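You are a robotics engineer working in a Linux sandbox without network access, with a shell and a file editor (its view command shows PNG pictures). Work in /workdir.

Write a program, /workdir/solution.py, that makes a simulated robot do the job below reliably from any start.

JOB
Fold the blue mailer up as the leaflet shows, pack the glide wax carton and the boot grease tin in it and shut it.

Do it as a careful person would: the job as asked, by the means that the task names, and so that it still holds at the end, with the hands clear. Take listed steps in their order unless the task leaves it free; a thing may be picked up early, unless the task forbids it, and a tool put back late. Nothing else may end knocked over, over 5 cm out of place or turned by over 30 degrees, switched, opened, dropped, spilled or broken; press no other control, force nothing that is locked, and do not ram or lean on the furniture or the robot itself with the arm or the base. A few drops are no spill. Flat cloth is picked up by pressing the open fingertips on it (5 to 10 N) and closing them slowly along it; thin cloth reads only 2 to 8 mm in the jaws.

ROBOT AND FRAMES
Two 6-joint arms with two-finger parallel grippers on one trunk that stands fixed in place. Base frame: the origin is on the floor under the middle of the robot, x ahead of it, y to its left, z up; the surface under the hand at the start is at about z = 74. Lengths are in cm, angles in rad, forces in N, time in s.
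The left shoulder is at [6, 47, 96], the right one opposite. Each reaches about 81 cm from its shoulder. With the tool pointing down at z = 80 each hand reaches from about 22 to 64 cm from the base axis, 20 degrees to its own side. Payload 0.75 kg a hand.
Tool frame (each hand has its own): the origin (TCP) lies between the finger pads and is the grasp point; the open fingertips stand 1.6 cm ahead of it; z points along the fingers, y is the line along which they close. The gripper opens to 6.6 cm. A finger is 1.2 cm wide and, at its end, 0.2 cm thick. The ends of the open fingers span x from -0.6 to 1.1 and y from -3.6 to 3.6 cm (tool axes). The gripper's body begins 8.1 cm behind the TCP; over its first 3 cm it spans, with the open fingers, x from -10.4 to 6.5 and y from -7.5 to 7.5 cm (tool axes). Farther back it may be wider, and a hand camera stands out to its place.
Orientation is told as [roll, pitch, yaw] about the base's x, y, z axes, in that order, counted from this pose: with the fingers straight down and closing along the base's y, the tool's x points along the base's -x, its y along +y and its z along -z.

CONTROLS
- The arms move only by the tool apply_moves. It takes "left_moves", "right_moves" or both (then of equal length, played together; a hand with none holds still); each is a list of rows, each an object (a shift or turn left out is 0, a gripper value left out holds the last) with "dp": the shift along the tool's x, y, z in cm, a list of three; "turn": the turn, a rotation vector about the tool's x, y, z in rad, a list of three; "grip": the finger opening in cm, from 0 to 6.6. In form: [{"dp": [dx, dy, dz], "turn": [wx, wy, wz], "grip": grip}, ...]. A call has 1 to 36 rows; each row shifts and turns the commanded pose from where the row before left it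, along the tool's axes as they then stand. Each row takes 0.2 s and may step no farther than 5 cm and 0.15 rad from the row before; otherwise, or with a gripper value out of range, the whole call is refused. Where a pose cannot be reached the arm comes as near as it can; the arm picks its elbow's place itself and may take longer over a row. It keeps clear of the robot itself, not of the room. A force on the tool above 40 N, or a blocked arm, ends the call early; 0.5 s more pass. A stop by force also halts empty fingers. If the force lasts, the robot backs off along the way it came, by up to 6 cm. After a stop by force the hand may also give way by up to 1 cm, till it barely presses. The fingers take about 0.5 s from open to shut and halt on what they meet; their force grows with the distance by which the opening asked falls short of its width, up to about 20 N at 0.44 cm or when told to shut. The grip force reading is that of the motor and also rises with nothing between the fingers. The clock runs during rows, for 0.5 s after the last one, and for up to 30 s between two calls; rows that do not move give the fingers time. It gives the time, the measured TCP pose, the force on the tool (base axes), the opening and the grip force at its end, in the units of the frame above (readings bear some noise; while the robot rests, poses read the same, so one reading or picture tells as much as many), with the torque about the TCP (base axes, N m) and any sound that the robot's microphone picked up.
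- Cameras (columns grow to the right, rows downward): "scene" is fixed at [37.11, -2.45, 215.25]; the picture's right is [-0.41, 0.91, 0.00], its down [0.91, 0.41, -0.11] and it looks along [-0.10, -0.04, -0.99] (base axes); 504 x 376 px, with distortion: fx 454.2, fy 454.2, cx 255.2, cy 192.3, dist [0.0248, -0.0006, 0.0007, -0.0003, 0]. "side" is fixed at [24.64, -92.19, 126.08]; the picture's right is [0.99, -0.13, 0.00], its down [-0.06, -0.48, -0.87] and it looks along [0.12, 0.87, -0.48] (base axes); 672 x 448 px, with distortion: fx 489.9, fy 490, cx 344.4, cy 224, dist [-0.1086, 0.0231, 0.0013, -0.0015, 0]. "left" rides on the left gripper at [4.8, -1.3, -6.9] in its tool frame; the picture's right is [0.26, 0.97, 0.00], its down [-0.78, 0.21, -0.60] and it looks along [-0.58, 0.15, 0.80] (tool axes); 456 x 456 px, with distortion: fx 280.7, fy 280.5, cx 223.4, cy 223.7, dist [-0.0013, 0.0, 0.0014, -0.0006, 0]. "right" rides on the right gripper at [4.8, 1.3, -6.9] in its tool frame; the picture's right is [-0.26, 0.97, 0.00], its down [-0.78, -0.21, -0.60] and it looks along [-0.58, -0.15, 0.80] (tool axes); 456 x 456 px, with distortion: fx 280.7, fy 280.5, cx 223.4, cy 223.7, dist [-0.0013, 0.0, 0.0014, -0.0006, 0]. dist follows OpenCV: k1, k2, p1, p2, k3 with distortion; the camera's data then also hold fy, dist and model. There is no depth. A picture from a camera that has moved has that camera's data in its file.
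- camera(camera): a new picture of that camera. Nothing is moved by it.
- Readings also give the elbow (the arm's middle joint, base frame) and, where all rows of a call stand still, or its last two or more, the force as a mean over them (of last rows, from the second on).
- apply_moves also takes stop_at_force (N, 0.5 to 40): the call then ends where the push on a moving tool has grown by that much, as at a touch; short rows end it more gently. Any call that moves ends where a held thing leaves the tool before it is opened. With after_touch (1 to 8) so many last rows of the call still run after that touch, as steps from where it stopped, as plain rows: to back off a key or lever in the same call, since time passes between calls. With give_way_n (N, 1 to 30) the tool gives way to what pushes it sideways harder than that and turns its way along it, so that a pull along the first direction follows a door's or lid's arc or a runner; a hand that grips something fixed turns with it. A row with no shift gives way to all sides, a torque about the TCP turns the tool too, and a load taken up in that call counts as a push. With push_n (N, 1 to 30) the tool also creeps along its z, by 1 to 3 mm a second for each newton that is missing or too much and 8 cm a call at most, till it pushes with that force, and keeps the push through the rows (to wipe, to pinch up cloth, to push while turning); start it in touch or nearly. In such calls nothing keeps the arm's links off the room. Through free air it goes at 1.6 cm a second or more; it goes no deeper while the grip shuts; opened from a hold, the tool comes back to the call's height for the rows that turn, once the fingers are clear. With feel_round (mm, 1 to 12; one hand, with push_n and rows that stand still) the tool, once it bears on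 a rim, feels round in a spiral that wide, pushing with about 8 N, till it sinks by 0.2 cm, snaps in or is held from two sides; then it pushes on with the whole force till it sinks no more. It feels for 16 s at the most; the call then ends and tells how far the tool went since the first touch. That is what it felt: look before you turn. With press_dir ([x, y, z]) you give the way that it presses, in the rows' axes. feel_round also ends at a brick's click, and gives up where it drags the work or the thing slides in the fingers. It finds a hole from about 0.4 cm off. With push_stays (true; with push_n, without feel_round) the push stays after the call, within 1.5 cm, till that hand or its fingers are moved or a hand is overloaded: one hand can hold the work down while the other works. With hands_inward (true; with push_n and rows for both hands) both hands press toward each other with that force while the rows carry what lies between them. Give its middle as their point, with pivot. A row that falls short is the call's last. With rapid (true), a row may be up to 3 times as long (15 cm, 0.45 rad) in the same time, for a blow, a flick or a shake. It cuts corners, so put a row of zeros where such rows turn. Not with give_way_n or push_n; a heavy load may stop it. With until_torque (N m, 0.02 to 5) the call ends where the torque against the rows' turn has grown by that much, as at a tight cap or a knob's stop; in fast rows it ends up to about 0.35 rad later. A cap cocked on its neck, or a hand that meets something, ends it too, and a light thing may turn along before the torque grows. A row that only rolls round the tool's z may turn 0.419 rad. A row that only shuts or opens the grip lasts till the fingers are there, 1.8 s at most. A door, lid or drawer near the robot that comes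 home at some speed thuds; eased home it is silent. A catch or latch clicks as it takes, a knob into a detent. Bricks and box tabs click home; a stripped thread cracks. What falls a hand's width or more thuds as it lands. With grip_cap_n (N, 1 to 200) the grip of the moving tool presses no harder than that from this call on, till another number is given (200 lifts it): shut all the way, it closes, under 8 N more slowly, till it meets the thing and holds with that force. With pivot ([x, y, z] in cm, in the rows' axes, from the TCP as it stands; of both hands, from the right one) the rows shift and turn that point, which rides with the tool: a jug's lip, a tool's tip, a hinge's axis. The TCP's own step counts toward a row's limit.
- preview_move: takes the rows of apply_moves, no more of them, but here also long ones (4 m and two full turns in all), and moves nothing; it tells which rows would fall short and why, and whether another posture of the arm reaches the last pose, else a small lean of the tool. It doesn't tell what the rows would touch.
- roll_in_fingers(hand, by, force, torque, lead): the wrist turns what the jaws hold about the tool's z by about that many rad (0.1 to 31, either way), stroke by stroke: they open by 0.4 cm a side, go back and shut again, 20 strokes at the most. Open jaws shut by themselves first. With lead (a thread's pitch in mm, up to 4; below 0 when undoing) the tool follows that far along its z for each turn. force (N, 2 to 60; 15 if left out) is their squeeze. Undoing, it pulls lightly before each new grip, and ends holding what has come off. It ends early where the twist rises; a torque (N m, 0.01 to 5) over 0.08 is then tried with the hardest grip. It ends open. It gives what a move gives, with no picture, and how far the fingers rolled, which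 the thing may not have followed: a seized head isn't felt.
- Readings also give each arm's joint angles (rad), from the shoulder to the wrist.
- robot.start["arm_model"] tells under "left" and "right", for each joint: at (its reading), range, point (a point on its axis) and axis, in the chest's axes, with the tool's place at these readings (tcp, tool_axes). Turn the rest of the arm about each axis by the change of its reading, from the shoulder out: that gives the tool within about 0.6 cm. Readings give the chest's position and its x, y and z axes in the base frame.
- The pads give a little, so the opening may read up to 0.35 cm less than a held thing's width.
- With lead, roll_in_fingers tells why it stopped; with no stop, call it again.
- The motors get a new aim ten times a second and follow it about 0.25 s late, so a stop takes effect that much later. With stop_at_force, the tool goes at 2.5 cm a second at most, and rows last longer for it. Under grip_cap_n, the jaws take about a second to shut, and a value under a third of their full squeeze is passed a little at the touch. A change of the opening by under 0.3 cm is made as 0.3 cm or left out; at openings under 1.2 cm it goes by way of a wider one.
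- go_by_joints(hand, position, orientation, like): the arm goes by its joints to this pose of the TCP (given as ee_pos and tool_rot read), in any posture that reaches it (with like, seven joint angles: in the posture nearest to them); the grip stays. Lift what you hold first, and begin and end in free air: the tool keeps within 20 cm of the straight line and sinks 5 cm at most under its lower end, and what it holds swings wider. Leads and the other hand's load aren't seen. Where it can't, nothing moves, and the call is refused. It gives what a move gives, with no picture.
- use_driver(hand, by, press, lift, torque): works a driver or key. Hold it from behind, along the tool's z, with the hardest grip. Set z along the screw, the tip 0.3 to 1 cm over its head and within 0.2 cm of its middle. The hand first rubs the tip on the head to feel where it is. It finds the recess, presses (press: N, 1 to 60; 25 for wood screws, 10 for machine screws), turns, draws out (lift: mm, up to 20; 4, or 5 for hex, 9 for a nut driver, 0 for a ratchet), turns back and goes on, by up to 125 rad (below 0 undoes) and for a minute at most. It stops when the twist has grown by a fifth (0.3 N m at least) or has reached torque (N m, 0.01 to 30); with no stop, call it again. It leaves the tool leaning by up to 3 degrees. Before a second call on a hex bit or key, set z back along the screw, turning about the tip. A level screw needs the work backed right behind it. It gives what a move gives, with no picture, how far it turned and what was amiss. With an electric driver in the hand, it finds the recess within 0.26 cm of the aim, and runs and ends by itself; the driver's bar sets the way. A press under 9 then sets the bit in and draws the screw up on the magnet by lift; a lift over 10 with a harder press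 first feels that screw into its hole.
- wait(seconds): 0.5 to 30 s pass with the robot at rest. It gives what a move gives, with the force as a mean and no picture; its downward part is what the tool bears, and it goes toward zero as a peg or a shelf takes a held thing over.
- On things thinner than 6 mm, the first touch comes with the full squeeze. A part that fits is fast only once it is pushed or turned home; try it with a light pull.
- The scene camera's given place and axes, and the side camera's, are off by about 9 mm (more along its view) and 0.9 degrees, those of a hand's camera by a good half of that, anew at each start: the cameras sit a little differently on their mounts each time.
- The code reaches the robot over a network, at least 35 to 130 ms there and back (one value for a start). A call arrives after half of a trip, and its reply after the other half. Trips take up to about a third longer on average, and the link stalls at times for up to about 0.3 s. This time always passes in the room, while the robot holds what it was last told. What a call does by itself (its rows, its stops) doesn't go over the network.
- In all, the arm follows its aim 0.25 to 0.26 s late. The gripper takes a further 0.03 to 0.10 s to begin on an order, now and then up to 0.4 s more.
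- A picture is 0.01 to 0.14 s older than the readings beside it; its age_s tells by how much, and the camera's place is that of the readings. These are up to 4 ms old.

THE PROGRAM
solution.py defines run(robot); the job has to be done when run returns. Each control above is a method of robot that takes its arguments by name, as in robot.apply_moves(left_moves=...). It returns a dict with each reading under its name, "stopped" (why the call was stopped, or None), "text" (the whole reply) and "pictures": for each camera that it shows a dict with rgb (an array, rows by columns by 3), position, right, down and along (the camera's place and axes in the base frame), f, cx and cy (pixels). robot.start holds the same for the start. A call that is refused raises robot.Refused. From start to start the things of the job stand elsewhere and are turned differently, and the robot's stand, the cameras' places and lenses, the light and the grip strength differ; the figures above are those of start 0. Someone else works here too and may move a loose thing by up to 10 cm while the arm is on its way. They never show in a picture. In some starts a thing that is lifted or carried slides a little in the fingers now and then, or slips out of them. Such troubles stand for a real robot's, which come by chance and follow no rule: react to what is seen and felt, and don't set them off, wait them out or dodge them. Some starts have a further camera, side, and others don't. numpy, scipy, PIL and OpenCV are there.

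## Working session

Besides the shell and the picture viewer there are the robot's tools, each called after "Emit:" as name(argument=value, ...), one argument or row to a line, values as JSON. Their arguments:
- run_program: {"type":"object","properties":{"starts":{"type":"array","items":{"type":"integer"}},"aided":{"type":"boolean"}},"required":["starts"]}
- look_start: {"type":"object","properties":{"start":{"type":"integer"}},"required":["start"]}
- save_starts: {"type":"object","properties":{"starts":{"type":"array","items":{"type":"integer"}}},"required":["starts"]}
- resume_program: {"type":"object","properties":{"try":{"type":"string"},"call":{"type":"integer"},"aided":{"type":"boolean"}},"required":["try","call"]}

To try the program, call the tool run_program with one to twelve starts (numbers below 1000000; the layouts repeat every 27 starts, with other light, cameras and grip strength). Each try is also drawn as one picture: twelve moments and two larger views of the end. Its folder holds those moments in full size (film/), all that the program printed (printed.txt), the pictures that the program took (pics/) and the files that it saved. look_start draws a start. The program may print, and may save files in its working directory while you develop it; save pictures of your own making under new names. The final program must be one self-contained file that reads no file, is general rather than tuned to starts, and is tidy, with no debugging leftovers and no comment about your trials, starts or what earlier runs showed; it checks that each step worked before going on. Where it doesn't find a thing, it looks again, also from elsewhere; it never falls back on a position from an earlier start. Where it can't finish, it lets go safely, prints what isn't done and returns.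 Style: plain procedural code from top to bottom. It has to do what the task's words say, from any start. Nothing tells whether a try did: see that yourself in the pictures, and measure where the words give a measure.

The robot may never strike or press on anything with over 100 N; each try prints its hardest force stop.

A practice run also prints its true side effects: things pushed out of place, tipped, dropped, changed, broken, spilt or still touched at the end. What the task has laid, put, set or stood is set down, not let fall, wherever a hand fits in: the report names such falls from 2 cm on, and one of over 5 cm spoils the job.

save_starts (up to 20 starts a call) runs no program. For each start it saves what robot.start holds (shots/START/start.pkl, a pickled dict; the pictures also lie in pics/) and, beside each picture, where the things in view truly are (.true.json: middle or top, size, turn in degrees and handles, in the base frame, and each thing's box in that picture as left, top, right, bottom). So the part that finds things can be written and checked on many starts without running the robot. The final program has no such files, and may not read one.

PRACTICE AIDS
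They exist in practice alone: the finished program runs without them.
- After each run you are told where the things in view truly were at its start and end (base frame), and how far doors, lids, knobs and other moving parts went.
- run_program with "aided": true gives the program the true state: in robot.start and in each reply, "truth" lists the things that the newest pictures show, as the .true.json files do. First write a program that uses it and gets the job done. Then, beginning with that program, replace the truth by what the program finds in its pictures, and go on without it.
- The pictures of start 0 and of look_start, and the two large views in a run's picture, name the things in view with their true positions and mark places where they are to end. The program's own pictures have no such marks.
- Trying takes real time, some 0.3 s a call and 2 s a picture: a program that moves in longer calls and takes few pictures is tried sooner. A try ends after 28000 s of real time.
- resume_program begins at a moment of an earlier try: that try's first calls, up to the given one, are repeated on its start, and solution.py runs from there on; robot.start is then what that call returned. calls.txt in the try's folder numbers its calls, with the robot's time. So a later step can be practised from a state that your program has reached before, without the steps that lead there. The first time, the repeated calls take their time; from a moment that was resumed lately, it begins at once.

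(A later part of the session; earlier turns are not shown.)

```bash
cd /workdir && cat src/e_moves.py src/e_survey.py src/c_box.py
```

```text
# ---------------------------------------------------------------- moves about the mailer

TIP = np.array([0.33, 0, 1.64])


def blank_axes():
    return turn([0, 0, S['place'][2]])


def to_world(point):
    return np.array([*S['place'][:2], TABLE]) + blank_axes() @ np.asarray(point, float)


def to_blank(point):
    return (point - to_world([0, 0, 0])) @ blank_axes()


def spot(name, u, v, z, **changed):
    """Where a point of a panel lies, with the creases as last seen but for those named."""
    return on_panel(name, u, v, z, dict(S['angles'], **changed))


def stance(h, point, lean=0, tilt=0, roll=0, grip=0, finger=0, deep=0, swing=0):
    """The tool's place, axes and opening that put a fingertip at a point of the blank's frame.

    The hand leans to its own side, tilts toward the front wall and is swung toward the lid. At roll 0
    the fingers close along v; finger is then 1 for the outer tip, -1 for the inner one, 0 for the
    point between them. deep lets the tip reach that far beyond the point.
    """
    s = SIDE[h]
    R = blank_axes() @ about(EZ, -s * swing) @ about(EY, -tilt) @ about(EX, -s * lean) @ DOWN @ about(EZ, s * roll)
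    return to_world(point) - R @ (TIP + [0, s * finger * grip / 2, -deep]), R, grip


def backed(stop, by):
    """A stop drawn back along the fingers."""
    return stop[0] - by * stop[1][:, 2], stop[1], stop[2]


def moved(stop, by):
    return stop[0] + blank_axes() @ np.asarray(by, float), stop[1], stop[2]


def here(h):
    return (*goal_pose(h), ARM[h]['grip'])


def fingertip(h, finger=0):
    """Where a fingertip is, in the blank's frame."""
    p, R = pose(h)
    return to_blank(p + R @ (TIP + [0, SIDE[h] * finger * S['now'][h + '_opening'] / 2, 0]))


def go(h, *stops, step=2.5, **options):
    return play({h: joint_path(h, stops, step)}, **options)


def shift(h, by, **options):
    """Move the tool by a vector of the blank's frame."""
    return go(h, moved(here(h), by), **options)


def set_grip(h, grip, cap=200):
    play({h: [(ARM[h]['goal'], grip)]}, rest=2 if cap == 200 else 8, grip_cap_n=cap)
    return S['now'][h + '_opening']


def pinch(h):
    """Shut the fingers; True if they hold card."""
    settle(h, 0.15)
    return 0.08 < set_grip(h, 0) < 0.7


def pause(seconds):
    take_reply(S['robot'].wait(seconds=seconds))


def sweep(first, last, step=10):
    return np.linspace(first, last, 2 + int(abs(last - first) / step))


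def travel(h, stop):
    """Go to a stop by the joints' shortest way; both ends lie in free air."""
    q0 = ARM[h]['goal']
    q1 = posture(h, stop[0], stop[1])
    n = 1 + int(np.max(np.abs(q1 - q0) / [0.06, 0.06, 0.07, 0.1, 0.1, 0.11]))
    return play({h: [(q0 + (q1 - q0) * i / n, stop[2]) for i in range(1, n + 1)]})


def posture(h, p, R):
    """Joint angles for a pose, with the wrist as little twisted as may be."""
    s, best = SIDE[h], None
    for twist in (0, 1.2, -1.2):
        for roll in (-2, 0, 2):
            q, miss = solve_arm(h, p, R, np.array([0.7, 0.4, 1.6, twist, 1.0, roll]))
            cost = 100 * miss + abs(q[3]) + 0.1 * abs(q[5]) + 3 * (q[4] < 0)
            if best is None or cost < best[0]:
                best = cost, q, miss
    if best[2] > 0.5:
        raise Trouble('the %s hand cannot reach %s' % (h, np.round(p, 1)))
    return best[1]


def stand_by(h, roll=0, grip=OPEN):
    travel(h, (np.array([33, SIDE[h] * 33, TABLE + 20]), DOWN @ about(EZ, SIDE[h] * roll), grip))


def nudge(h, stop, within=0.2):
    """Go to a stop against light resistance, by aiming beyond it; gives the stop that was aimed at."""
    aimed = stop
    for _ in range(3):
        go(h, aimed, step=0.4)
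        short = stop[0] - pose(h)[0]
        if np.linalg.norm(short) < within:
            break
        aimed = aimed[0] + np.clip(0.8 * short, -0.6, 0.6), stop[1], stop[2]
    return here(h)


def come(h, stop, back=7, step=1.2):
    """Go to a stop from behind, along the fingers."""
    near = backed(stop, back)
    travel(h, moved(near, [0, SIDE[h] * 2, max(0, TABLE + 13 - near[0][2])]))
    go(h, near)
    return go(h, stop, step=step)


def leave(h, back=7):
    """Take the pressure off a hand and draw it back along its fingers, and up."""
    ARM[h]['trim'][:] = 0
    go(h, (*pose(h), ARM[h]['grip']), step=0.6)
    near = backed(here(h), back)
    go(h, near, moved(near, [0, SIDE[h] * 2, max(0, TABLE + 13 - near[0][2])]), step=2)


def let_go(h, grip=2.5, back=6):
    go(h, (*pose(h), 0), step=0.5)
    set_grip(h, grip)
    leave(h, back)


def height(h):
    """How high the lowest corner of the fingertips is over the table."""
    p, R = pose(h)
    half = S['now'][h + '_opening'] / 2 + 0.2
    return min((p + R @ [x, y, 1.64])[2] for x in (-0.3, 1.1) for y in (-half, half)) - TABLE


def touch_down(h):
    """Lower the hand from just above the table until it stops."""
    for _ in range(8):
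        before = height(h)
        by = np.clip(before - 0.45, 0.25, 0.8)
        shift(h, [0, 0, -by], step=0.25)
        if before - height(h) < 0.4 * by and before < 0.8:
            return
    raise Trouble('the %s hand does not find the table' % h)


def pressed(h, stop, force):
    """A stop moved so that the soft arm presses down there with about this many N and does not skid."""
    reach = (stop[0] - ARM[h]['point'][0]) * [1, 1, 0]
    give = min(1, reach @ reach / 47 ** 2) / 10
    return stop[0] - (EZ + 0.85 * unit(reach)) * force * give, stop[1], stop[2]


def hold(h, u, d, force=18, lean=40, grip=5):
    """Pin the blank to the table with the sides of both fingertips, d cm to the hand's own side."""
    come(h, stance(h, [u, SIDE[h] * d, 1.5], lean, roll=90, grip=grip))
    touch_down(h)
    go(h, pressed(h, here(h), force - 6), step=0.5)


def swing_force(h, force):
    """Make the arm push inward about its first joint, the softest, with about this many N."""
    lever = np.linalg.norm((pose(h)[0] - ARM[h]['point'][0])[:2]) / 100
    ARM[h]['trim'][0] = force * lever / 82


def lift_edge(h, edge, inward, length, angle, force, **how):
    """Push an open fingertip against a flat panel's edge and drag the edge up by friction."""
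    inward = np.array(inward, float)
    come(h, stance(h, edge - 0.6 * inward + EZ, grip=OPEN, **how), back=4)
    touch_down(h)
    swing_force(h, force)
    play({h: [(ARM[h]['goal'], OPEN)]})
    shift(h, [0, 0, pose(h)[0][2] - goal_pose(h)[0][2] - 0.05], step=0.04); sh('ease', h, SIDE[h] * how['finger'])
    ARM[h]['goal'][0] = joints(h)[0]
    go(h, *[moved(here(h), length * (inward * (1 - np.cos(a)) + EZ * np.sin(a))) for a in np.radians(sweep(4, angle, 4))], step=0.15); sh('up', h, SIDE[h] * how['finger'])
    pause(3)
    swing_force(h, 0)
    shift(h, -2.5 * inward)


def carried(stop_at, place):
    """Stops, from part 0 to 1 of a movement, in which the blank also slides to a new place."""
    first, stops = S['place'], []
    for part in np.linspace(0, 1, 9)[1:]:
        S['place'] = first + part * (np.array(place) - first)
        stops.append(stop_at(part))
    return stops


def slide_to(h, place, force=0):
    """Slide the mailer over the table by what the hand holds, and then press it down there."""
    p, R = to_blank(pose(h)[0]), blank_axes().T @ goal_pose(h)[1]
    go(h, *carried(lambda part: pressed(h, (to_world(p), blank_axes() @ R, 0), min(force, 3)), place), step=1)
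    if force:
        go(h, pressed(h, (to_world(p), blank_axes() @ R, 0), force), step=0.5)


# ---------------------------------------------------------------- looking about

# Hand poses for the calibration: ahead, to the side, height, lean, tilt and roll.
SURVEY = [(1, 27, 19, 10, 0, 90), (0, 16, 22, 10, 0, 10), (-4, 18, 14, 45, 0, 0), (-3, 8, 12, 25, -10, 30),
          (4, 12, 13, 35, -15, 70), (0, 20, 12, 20, 0, 95), (-4, 6, 16, 20, 10, 60), (-5, 4, 15, 10, 20, 160),
          (-3, 20, 17, 0, 25, 120), (3, 16, 17, 65, 0, -60), (-2, 18, 14, 0, -10, 45)]


def find_blank():
    """Roughly where the flat blank lies, by the scene camera or else by a hand's."""
    for name in ('scene', 'left', 'right'):
        views = [look(name)]
        place = search_place(views, np.array([32.0, 0, 0]), FLAT, (22, 1.2), 2)
        place = search_place(views, place, FLAT, (3, 0.2), 1)
        if fit_flat(views[0], place)[3] > 70:
            return place
    raise Trouble('the blank is not to be seen')


def survey():
    """Calibrate both arms and all cameras by looking at the flat blank from many poses; False if the views disagree."""
    S['scene'] = np.zeros(6)
    place, sights, mounts = find_blank(), [], {}
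    for h in HANDS:
        S['place'], views, errors = np.r_[np.clip(place[:2], [30, -7], [35, 7]), 0], [], []
        for u, d, z, lean, tilt, roll in SURVEY:
            travel(h, stance(h, [u, SIDE[h] * d, z - TIP[2]], lean, tilt, roll, OPEN))
            views.append(look(h))
            errors.append(joints(h) - ARM[h]['goal'])
        ARM[h]['sag'] += np.median(errors, axis=0)
        stand_by(h, 90)
        sights += filter(None, [sight_of(h, view, place) for view in views])
        mount, info = fit_mount(h, views)
        mounts[h] = mount, whitener(info, [0.06] * 3 + [0.002] * 3)
    S['place'], agreeing = calibrate(sights, mounts, place); log('cal', rr(place, 2), len(sights), len(agreeing), rr(S['place'], 3))
    if min(agreeing.count(h) for h in HANDS) < 8 or np.linalg.norm(find_blank() - place) > 2.5:
        for h in HANDS:
            ARM[h]['cal'][:] = 0
        return False
    view = look('scene'); dump('surveyed', views=[view])
    S['scene'], _, _, count = fit_flat(view, S['place'], tilt=0.016); log('scene', rr(S['scene'], 3), count)
    return True


def observe(h, expected={}):
    """Look at the mailer with a free hand and the scene camera, and note its place and the angles of its creases."""
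    s, angles = SIDE[h], dict(S['angles'], **expected)
    lean = 10 if min(angles['left top'], angles['right top']) < 45 else 22
    for ahead, out, up in ((0, 27, 19), (-4, 24, 24), (3, 30, 22)):
        at = np.array([S['place'][0] + ahead, S['place'][1] + s * out, TABLE + up])
        travel(h, (at, about(EX, -s * lean) @ DOWN @ about(EZ, s * 90), OPEN))
        views = [look(h), look('scene')]
        span = (12, 0.7) if ahead or angles == FLAT else (3, 0.2)
        place, found = fit_mailer(views, S['place'], angles, expected, span)
        seen, missed = agreement(views, place, found); observed(h, views, angles, expected, place, found, seen, missed)
        if seen > 120 and missed < 0.45 * seen:
            tilts = () if 'rock' in expected else ('rock', 'heel', 'lift')
            S['place'] = place
            S['angles'] = {name: 0.0 if name in tilts or max(abs(a), abs(angles[name])) < 3 else a for name, a in found.items()}
            return
        expected = {name: a for name, a in angles.items() if name in expected or abs(a) > 5 and name not in S['fixed']}
    raise Trouble('the mailer does not look as it should')


def fix_angles(angles):
    """Note the angles of creases that can no longer move, and that are mostly hidden."""
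    S['angles'].update(angles)
    S['fixed'].update(angles)


# ---------------------------------------------------------------- the mailer

# The blank's own axes: u toward the lid, v to the left, z up, from the middle of its bottom.
CARD = 0.3


def panel_table():
    """Each panel's parent, a point on its crease, the way it points when flat, and its flat outline."""
    def both(half):
        return half + [(u, -v) for u, v in half[::-1]]
    table = {'base': (None, (0, 0), (1, 0), both([(-5.65, 9.33), (5.65, 9.33)])),
             'front': ('base', (-5.65, 0), (-1, 0), both([(-11.95, 9), (-5.65, 9)])),
             'back': ('base', (5.65, 0), (1, 0), both([(5.65, 9), (11.94, 9)])),
             'lid': ('back', (11.94, 0), (1, 0), both([(11.94, 8.2), (22.9, 8.2)])),
             'flap': ('lid', (22.9, 0), (1, 0), both([(22.9, 7.7), (26.5, 7.7), (27.9, 7.1), (28.5, 5.7)]))}
    ear = [(6.0, 9), (6.0, 14.2), (10.3, 14.2), (11.65, 11.9), (11.65, 9)]
    wing = [(12.1, 8.2), (12.6, 9.8), (13.8, 11.2), (15.3, 12.4), (17, 13.55), (20.4, 13.55), (22.2, 8.2)]
    for h, s in SIDE.items():
        for name, parent, outline in [('front ear', 'front', [(-u, v) for u, v in ear[::-1]]),
                                      ('back ear', 'back', ear), ('wing', 'lid', wing),
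                                      ('outer', 'base', [(-5.7, 9.33), (-5.7, 15.63), (5.7, 15.63), (5.7, 9.33)]),
                                      ('top', h + ' outer', [(-5.7, 15.63), (-5.7, 16.3), (5.7, 16.3), (5.7, 15.63)]),
                                      ('inner', h + ' top', [(-5.4, 16.3), (-5.15, 22.45), (5.15, 22.45), (5.4, 16.3)])]:
            table[h + ' ' + name] = (parent, (0, s * outline[0][1]), (0, s), [(u, s * v) for u, v in outline][::s])
    return table


PANELS = panel_table()
FLAT = dict.fromkeys([*list(PANELS)[1:], 'rock', 'heel', 'lift'], 0.0)


def panel_poses(angles):
    """For each panel the turn and shift that take its flat place to its folded one."""
    A, c = about(EX, angles['heel']) @ about(EY, angles['rock']), np.array([5.65, 0, CARD / 2])
    poses = {'base': (A, c - A @ c + EZ * angles['lift'])}
    for name, (parent, point, way, _) in list(PANELS.items())[1:]:
        R, t = poses[parent]
        A, c = about([way[1], -way[0], 0], angles[name]), np.array([*point, CARD / 2])
        poses[name] = R @ A, R @ (c - A @ c) + t
    return poses


def on_panel(name, u, v, z, angles):
    """Where a point of the flat blank comes to lie."""
    R, t = panel_poses(angles)[name]
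    return R @ [u, v, z] + t
```

```bash
cd /workdir && cat src/g_lid.py src/h_run.py src/e_things.py
```

```text
# ---------------------------------------------------------------- the lid

def hold_lid(h):
    take(h, lambda: stance(h, spot('lid', 16.4, SIDE[h] * 6.8, CARD / 2), 75, 0, 90, 3.5), 'lid', 10)


def on_flap(h, angle, grip=0):
    return stance(h, spot('flap', 26.9, SIDE[h] * 5.2, CARD / 2, flap=angle), 82, angle, -90, grip)


def bend_flap(h):
    """Bend the flap only so far that it keeps the spring with which it holds the lid shut."""
    take(h, lambda: on_flap(h, S['angles']['flap'], 4), 'flap', 7)
    go(h, *[on_flap(h, a) for a in sweep(S['angles']['flap'] + 5, 112)], step=0.5); sh('112', h)
    go(h, *[on_flap(h, a) for a in sweep(105, 58)], step=0.8); assume(T=58)
    let_go(h, 2.5, 6)
    observe(h, dict(flap=56))


def bend_wing(h):
    """Pinch the wing from its end and twist it, so that its stiff new crease does not turn the whole box."""
    name = h + ' wing'

    def at(a, grip=0):
        return stance(h, spot(name, 17.6, SIDE[h] * 11.4, CARD / 2, **{name: a}), 30, 0, 90, grip, swing=-a)
    take(h, lambda: at(S['angles'][name], 3.5), 'wing', 8)
    go(h, *[at(a) for a in sweep(S['angles'][name] + 5, 95, 5)], step=0.7); sh('twisted', h)
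    go(h, *[at(a) for a in sweep(90, 45)], step=1.2); assume(**{h[0] + 'lw': 45})
    let_go(h, 2.5, 6)
    observe(h, {name: 46})


def on_wing(h, angle, off=0.0):
    """The hand's front finger on the back of the lid's wing, the other one clear behind the lid."""
    name = h + ' wing'
    tip = spot(name, 17.9, SIDE[h] * 12.2, -off - np.interp(angle, [0, 60], [0.6, 0]), **{name: angle})
    lid = spot('lid', 20, 0, 0)[0]
    return stance(h, tip, 75, 0, 90, np.clip(lid + np.interp(angle, [130, 170], [0.9, 0.1]) - tip[0], 1.5, OPEN), -1)


def squeeze_wing(h):
    """Fold the wing flat on the lid and hold it there."""
    name = h + ' wing'
    for _ in range(4):
        if S['angles'][name] < 28:
            bend_wing(h)
        first = S['angles'][name]
        come(h, on_wing(h, first, 1.3), back=8)
        settle(h, 0.2)
        go(h, *[on_wing(h, a) for a in sweep(first, 168, 5)], step=0.5); sh('folded', h, -SIDE[h])
        if 0.45 < set_grip(h, 0) < 1.3:
            S['angles'][name] = 172
            return
        set_grip(h, 1.8)
        leave(h, 10)
        observe(h, {name: first})
    raise Trouble('the %s wing does not fold' % h)


def ease_off_wing(h):
    go(h, *[on_wing(h, a) for a in sweep(165, 95, 5)], step=0.6)
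    S['angles'][h + ' wing'] = 103
    leave(h, 8)


def on_corner(h, lid, grip=0, flap=112):
    """The fingers astride the corner between the lid and its folded flap."""
    tips = spot('lid', 19.5, SIDE[h] * 2, 0, lid=lid), spot('flap', 26.3, SIDE[h] * 2, 0, lid=lid, flap=flap)
    return stance(h, np.mean(tips, 0), np.interp(lid, [0, 45], [30, 5]), lid - 90 + flap / 2, 90, grip)


def on_lid(h, angle, tilt, grip):
    return stance(h, spot('lid', 19.7, SIDE[h] * 2, 0, lid=angle), 5, tilt, 90, grip, 1)


def tuck_flap(h):
    """Fold the flap under with the fingers, lower the lid until the flap is behind the front wall, and leave one finger on the lid."""
    first, flap = S['angles']['lid'], S['angles']['flap']

    def on_flap_back(a, off=0.0):
        return stance(h, spot('flap', 26.3, SIDE[h] * 2, -off, flap=a), np.interp(first, [0, 45], [30, 5]), first - 34, 90, np.interp(a, [60, 110], [5.4, 4.4]), -1)
    travel(h, moved(on_flap_back(flap, 3), [0, SIDE[h] * 16, 0]))
    go(h, on_flap_back(flap, 3), on_flap_back(flap, 1), step=1.2)
    settle(h, 0.2)
    go(h, *[on_flap_back(a) for a in sweep(flap, 108, 5)], step=0.4); sh('flap', h)
    set_grip(h, 0, 12); sh('corner', h)
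    go(h, *[pressed(h, on_corner(h, a), 5) for a in sweep(first, 70, 4)], step=0.6); sh('lid70', h); assume(L=70)
    width = S['now'][h + '_opening']
    go(h, pressed(h, on_lid(h, 72, 36, width + 0.5), 5), pressed(h, on_lid(h, 75, 20, 4.6), 5), step=0.4, grip_cap_n=200); sh('rolled', h)


def press_lid(h, force):
    go(h, *[pressed(h, on_lid(h, a, 1.3 * (90 - a), 4.6), 5) for a in sweep(77, 90, 4)], step=0.3); sh('90', h)
    go(h, pressed(h, on_lid(h, 90, 0, 4.6), force), step=0.3); sh('press', h)
    pause(30)
    leave(h)


def shut_lid(h):
    for force in (12, 15, 18, 18):
        if S['angles']['lid'] < 68:
            tuck_flap(h)
        else:
            come(h, on_lid(h, S['angles']['lid'] - 8, 17, 4.6))
        press_lid(h, force)
        pause(5)
        observe(h, dict(lid=91, flap=88))
        if S['angles']['lid'] > 86:
            return
    raise Trouble('the lid does not stay shut')


# ---------------------------------------------------------------- the job

def get_ready():
    for h in HANDS:
        stand_by(h, 90)
    if not any(survey() for _ in range(3)):
        raise Trouble('the cameras do not agree on where the blank is')


def clear_table():
    for h in HANDS:
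        set_aside(h)
    observe('right')
    line_up()


def raise_walls():
    raise_first_ear('right'); save('ear')
    raise_back_wall('right')
    rock_blank('right')
    raise_front_wall('left')


def fold_ears():
    fold_ear('right', 'front ear', lambda top: bend_front_ear('right', 0, top))
    fix_front_wall('right')
    let_go('left')
    observe('left')
    fold_ear('left', 'front ear', lambda top: bend_front_ear('left', 0, top))
    fold_ear('left', 'back ear', lambda top: bend_back_ear('left', top)); save('lbe')
    stand_back_wall('left')
    let_go('right')
    S['angles']['front'] = 81


def lock_sides():
    lock_side('right'); save('right')
    let_go('left')
    slide_to('right', [35, 0, 0.1], 8)
    lock_side('left')
    let_go('right', 2.5, 8)
    stand_by('right', 90)
    slide_to('left', [33, 0, 0.06])
    let_go('left', 2.5, 8)
    fix_angles(dict(front=90, back=90))
    observe('left')


def pack_things():
    for h in HANDS:
        pack(h)
        observe(h)


def fold_lid():
    hold_lid('right')
    slide_to('right', [32.5, 0, 0.08])
    observe('left')
    bend_flap('left')
    squeeze_wing('left')
    pause(5)
    let_go('right', 3.5, 10)
    observe('right')
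    squeeze_wing('right')
    pause(12)
    for h in HANDS:
        ease_off_wing(h)
        stand_by(h, 90)
    observe('left', {'left wing': 103, 'right wing': 103})


def shut_mailer():
    shut_lid('left')
    stand_by('left', 90)


STEPS = [(get_ready, 'finding the blank'), (clear_table, 'lining the blank up'), (raise_walls, 'raising the front and back walls'),
         (fold_ears, 'folding the ears in'), (lock_sides, 'rolling the side walls'), (pack_things, 'packing the carton and the tin'),
         (fold_lid, "folding the lid's wings and flap"), (shut_mailer, 'shutting the lid')]


def clear_hands():
    """Open both hands and take them away from the mailer."""
    for h in HANDS:
        try:
            take_over(h)
            set_grip(h, min(OPEN, S['now'][h + '_opening'] + 2))
            leave(h)
            stand_by(h, 90)
        except (Trouble, S['robot'].Refused) as why:
            print('The %s hand is not clear: %s.' % (h, why))


def run(robot):
    set_up(robot)
    for i, (step, _) in enumerate(STEPS):
        try:
            step()
        except (Trouble, robot.Refused) as why:
            clear_hands()
            print('Stopped, as %s. Not done: %s.' % (why, '; '.join(what for _, what in STEPS[i:])))
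            return
    print('The mailer is folded, packed and shut.')


# ---------------------------------------------------------------- the carton and the tin

THINGS = {'left': dict(name='glide wax carton', size=(8.5, 4.2, 1.8), v=3.4),
          'right': dict(name='boot grease tin', size=(5.2, 5.2, 1.9), v=-2.9)}
HAND_CORNERS = np.array([[x, side * y, z] for side in (1, -1)
                         for x, y, z in [(-10.8, 2.1, -8.8), (-6, 2.1, -8.8), (-2.8, 7.5, -7.4), (2.8, 7.5, -7.4), (6.6, 2.5, -7)]])


def thing_hue(h, view):
    """Where a picture shows the carton's yellow or the tin's red."""
    blue, green = view['blue'], view['green']
    if h == 'left':
        yellow = green + 0.22 * blue - 0.06 * ramp(view['rgb'][..., 0], 240, 252)
        hue = ramp(yellow, -0.005, 0.03) * ramp(blue / 2 + green, 0.08, 0.02) * ramp(blue, -0.35, -0.5)
    else:
        hue = ramp(green, -0.1, -0.2) * ramp(blue, -0.25, -0.4)
    return hue * ramp(view['bright'], 3.4, 3.7)


def spot_thing(h, views, low, high):
    """The place between two corners, outside the box, where the thing's colour shows over the largest area, and that area."""
    grid = np.stack(np.meshgrid(*[np.arange(a, b, 0.25) for a, b in zip(low, high)], [TABLE + 1.9]), -1)[:, :, 0]
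    hue = np.max([sample(thing_hue(h, view), project(view, grid), 0) for view in views], axis=0)
    hue *= (np.abs(to_blank(grid)[..., :2]) > [6, 9.5]).any(-1)
    area = 2 * np.pi * 2.2 ** 2 * cv2.GaussianBlur(hue, (0, 0), 2.2 / 0.25, borderType=cv2.BORDER_CONSTANT)
    return grid.reshape(-1, 3)[area.argmax(), :2], area.max()


def fit_thing(h, views, at):
    """The place and turn at which the thing's outline takes in the most of its colour and the least wood."""
    length, width, high = THINGS[h]['size']
    rim = np.radians(np.arange(0, 360, 15))
    foot = np.c_[np.cos(rim), np.sin(rim)] if length == width else np.array([[1, 1], [1, -1], [-1, -1], [-1, 1]])
    corners = np.array([[a * length / 2, b * width / 2, z] for a, b in foot for z in (0, high)])
    worth = [thing_hue(h, view) * (0.8 + 1.2 * view['wood']) + 0.2 - 1.2 * view['wood'] for view in views]

    def score(x):
        total = 0
        for view, image in zip(views, worth):
            uv = project(view, corners @ turn([0, 0, x[2]]).T + [x[0], x[1], TABLE])
            mask = cv2.fillConvexPoly(np.zeros(image.shape, np.uint8), cv2.convexHull(np.int32(16 * uv)), 1, shift=4)
            total += image[mask > 0].sum()
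        return total
    yaws = [0.4] if length == width else np.arange(-1.5, 1.6, 0.2)
    x = max([np.r_[at + [a, b], yaw] for a in (-1, 0, 1) for b in (-1, 0, 1) for yaw in yaws], key=score)
    moves = np.vstack([np.zeros(3), np.eye(3), -np.eye(3)]) * [1, 1, 0.25 * (length != width)]
    for step in (0.6, 0.6, 0.6, 0.3, 0.3, 0.3, 0.15, 0.15, 0.15, 0.07, 0.07, 0.07):
        x = max(x + step * moves, key=score)
    return x[:2], x[2]


def see_thing(h, at):
    """The thing's place and turn, if the hand's camera has it in view near the given place."""
    views = [look(h)]
    at, area = spot_thing(h, views, at - 14, at + 14); dump('see', views=views, h=h, at=at, area=area)
    return fit_thing(h, views, at) if area > 3 else None


def find_thing(h):
    """Look over the table for the hand's thing, from one place after another."""
    s = SIDE[h]
    for x, d, yaw in ((30, 20, 40), (36, 40, 0), (30, 8, 10), (34, 30, -60), (32, 50, -90)):
        travel(h, (np.array([x, s * d, TABLE + 27]), DOWN @ about(EZ, -s * yaw), OPEN))
        views = [look(h), look('scene')]
        at, area = spot_thing(h, views, [18, s * 28 - 36], [68, s * 28 + 36]); dump('find', views=views, h=h, at=at, area=area)
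        if area > 4:
            return fit_thing(h, views, at)
    raise Trouble('the %s is not to be seen' % THINGS[h]['name'])


def on_thing(at, yaw, z, grip=0):
    """The hand astride a thing, tilted along its length, with the fingertips z over the table."""
    R = turn([0, 0, yaw]) @ about(EY, -S['tilt']) @ DOWN @ about(EZ, 180)
    return np.array([at[0], at[1], TABLE + z]) - R @ TIP, R, grip


def bearing(h, at):
    x, y = at[:2] - ARM[h]['point'][0, :2]
    return np.arctan2(y, x)


def twist_of(h, at, yaw):
    """How far the wrist is rolled from its stop, at which the bulky side of the hand faces the shoulder."""
    return SIDE[h] * (yaw - bearing(h, at)) % (2 * np.pi)


def grip_yaw(h, at, yaw):
    """The turn at which to take a thing, within the wrist's range and clear of the mailer, the leaflet and the robot."""
    R, t = placed(S['place'], S['angles'])
    mailer = np.einsum('nij,nj->ni', R[EDGE_OF], EDGE_AT) + t[EDGE_OF]

    def cost(yaw):
        p, R, _ = on_thing(at, yaw, 1)
        hand, twist = HAND_CORNERS @ R.T + p, twist_of(h, at, yaw)
        gap = np.linalg.norm(hand[:, None] - mailer, axis=2).min()
        beyond = max(0, hand[:, 0].max() - 55, 18 - hand[:, 0].min())
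        return 50 * (abs(twist - np.pi) > 2.84) + 3 * max(0, 4 - gap) + 0.7 * beyond + abs(twist - 1) / 2
    if h == 'right':
        return min(np.arange(0, 6.2, 0.2), key=cost)
    askew = [(yaw + half + off, 8 * abs(off)) for half in (0, np.pi) for off in (0, 0.17, -0.17, 0.34, -0.34)]
    return min(askew, key=lambda way: cost(way[0]) + way[1])[0]


def holds(h):
    return abs(S['now'][h + '_opening'] - THINGS[h]['size'][1]) < 0.8


def pick_up(h):
    """Find the hand's thing, take it and lift it just off the table; gives its place, the hand's turn and the fingertips' height."""
    for _ in range(4):
        at, yaw = find_thing(h)
        for _ in range(4):
            before, yaw = at, grip_yaw(h, at, yaw)
            travel(h, on_thing(at + [2 * np.cos(yaw), 2 * np.sin(yaw)], yaw, 9, OPEN))
            at, yaw = see_thing(h, at) or find_thing(h)
            if np.linalg.norm(at - before) < 2.5:
                break
        yaw = grip_yaw(h, at, yaw)
        travel(h, on_thing(at, yaw, 9, OPEN))
        travel(h, on_thing(at, yaw, 3.2, OPEN))
        settle(h)
        go(h, on_thing(at, yaw, 0.6, OPEN), step=0.6)
        settle(h, 0.2)
        low = fingertip(h)[2]
        set_grip(h, 0, 11); sh('picked', h)
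        if holds(h) and low < 1.3:
            shift(h, [0, 0, 1.3], step=0.7)
            return at, yaw, low
        set_grip(h, OPEN)
        shift(h, [0, 0, 10])
    raise Trouble('the %s cannot be picked up' % THINGS[h]['name'])


def carry(h, start, end, z):
    """Take a thing low over the table from one place and turn to another, rolling the wrist where there is room."""
    first, last = twist_of(h, *start), twist_of(h, *end)
    room = [[37, SIDE[h] * 34, twist] for twist in (first, last) if abs(last - first) > 0.6]
    marks = np.array([[*start[0][:2], first], *room, [*end[0][:2], last]])
    way = np.concatenate([np.linspace(a, b, 5)[1:] for a, b in zip(marks, marks[1:])])
    go(h, *[on_thing(x, bearing(h, x) + SIDE[h] * x[2], z) for x in way], step=2)


def put_down(h, at, yaw, z):
    """Set the held thing down and let it go; False if it had slipped out."""
    go(h, on_thing(at, yaw, z + 1.2), step=1.5)
    if holds(h):
        settle(h, 0.2)
        go(h, on_thing(at, yaw, z - 0.2), step=0.4); sh('down', h)
    held = holds(h)
    set_grip(h, min(OPEN, THINGS[h]['size'][1] + 1.2))
    shift(h, [0, 0, 3], step=0.8)
    return held


def in_the_way(h, points):
    """Which of these places are too near to the blank, as it lies and is lined up, or to the hands' work."""
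    near = points[:, 0] < 42
    outline = flat_outline()[0][::4]
    for part in np.linspace(0, 1, 7):
        x, y, yaw = S['place'] + part * (LINED_UP - S['place'])
        gap = np.linalg.norm(points[:, None] - (outline @ turn([0, 0, yaw]).T)[:, :2] - [x, y], axis=2).min(1)
        near |= gap < THINGS[h]['size'][0] / 2 + 2
    return near | (np.abs(points[:, 1]) < 29)


def set_aside(h):
    """Move the hand's thing to where it is clear of the folding."""
    S['tilt'] = 0
    for _ in range(4):
        at = find_thing(h)[0]
        if not in_the_way(h, at[None])[0]:
            return stand_by(h, 90)
        spots = np.array([[x, SIDE[h] * d] for x in np.arange(42, 51) for d in np.arange(28, 48)], float)
        free = np.abs(spots[:, 1] - S['place'][1]) < 52
        for margin in ([0, 0], [2, 0], [-2, 0], [0, -2 * SIDE[h]]):
            free &= ~in_the_way(h, spots + margin)
        to = spots[(np.linalg.norm(spots - at, axis=1) + 100 * ~free).argmin()]
        *start, low = pick_up(h)
        yaw = bearing(h, to) + SIDE[h] * 0.7
        carry(h, start, (to, yaw), low + 1.5)
        put_down(h, to, yaw, low)
        shift(h, [0, 0, 7])
    raise Trouble('the %s stays in the way' % THINGS[h]['name'])


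def lies_in_box(h):
    """Whether the hand's camera sees something other than card in the hand's half of the box."""
    view = look(h)
    floor = np.array([to_world([u, SIDE[h] * d, 2.2]) for u in np.arange(-4.5, 5.2, 0.5) for d in np.arange(0.5, 7.6, 0.5)])
    area = sample((1 - view['card']) * ramp(view['bright'], 3.7, 4.0), project(view, floor), 0).sum() / 4; dump('inbox', views=[view], h=h, at=[0, 0], area=area)
    return area > 7


def pack(h):
    s, thing = SIDE[h], THINGS[h]
    S['tilt'] = 16
    for _ in range(4):
        *start, low = pick_up(h)
        yaw, at, beside = S['place'][2], to_world([0.6, thing['v'], 0]), to_world([0.3, s * 15, 0])
        carry(h, start, (to_world([0.3, s * 26, 0]), yaw), low + 1.5)
        go(h, on_thing(beside, yaw, low + 1.4))
        if holds(h):
            go(h, on_thing(beside, yaw, low + 8.2), on_thing(at, yaw, low + 8.2), on_thing(at, yaw, low + 2), step=2)
            set_down = put_down(h, at, yaw, low + CARD)
            shift(h, [-2, 0, 6.5])
            set_grip(h, OPEN)
            seen = lies_in_box(h)
            shift(h, [0, s * 17, 1.5])
            if seen or set_down:
                return
        else:
            set_grip(h, OPEN)
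            shift(h, [0, s * 5, 10])
    raise Trouble('the %s is not packed' % thing['name'])
```

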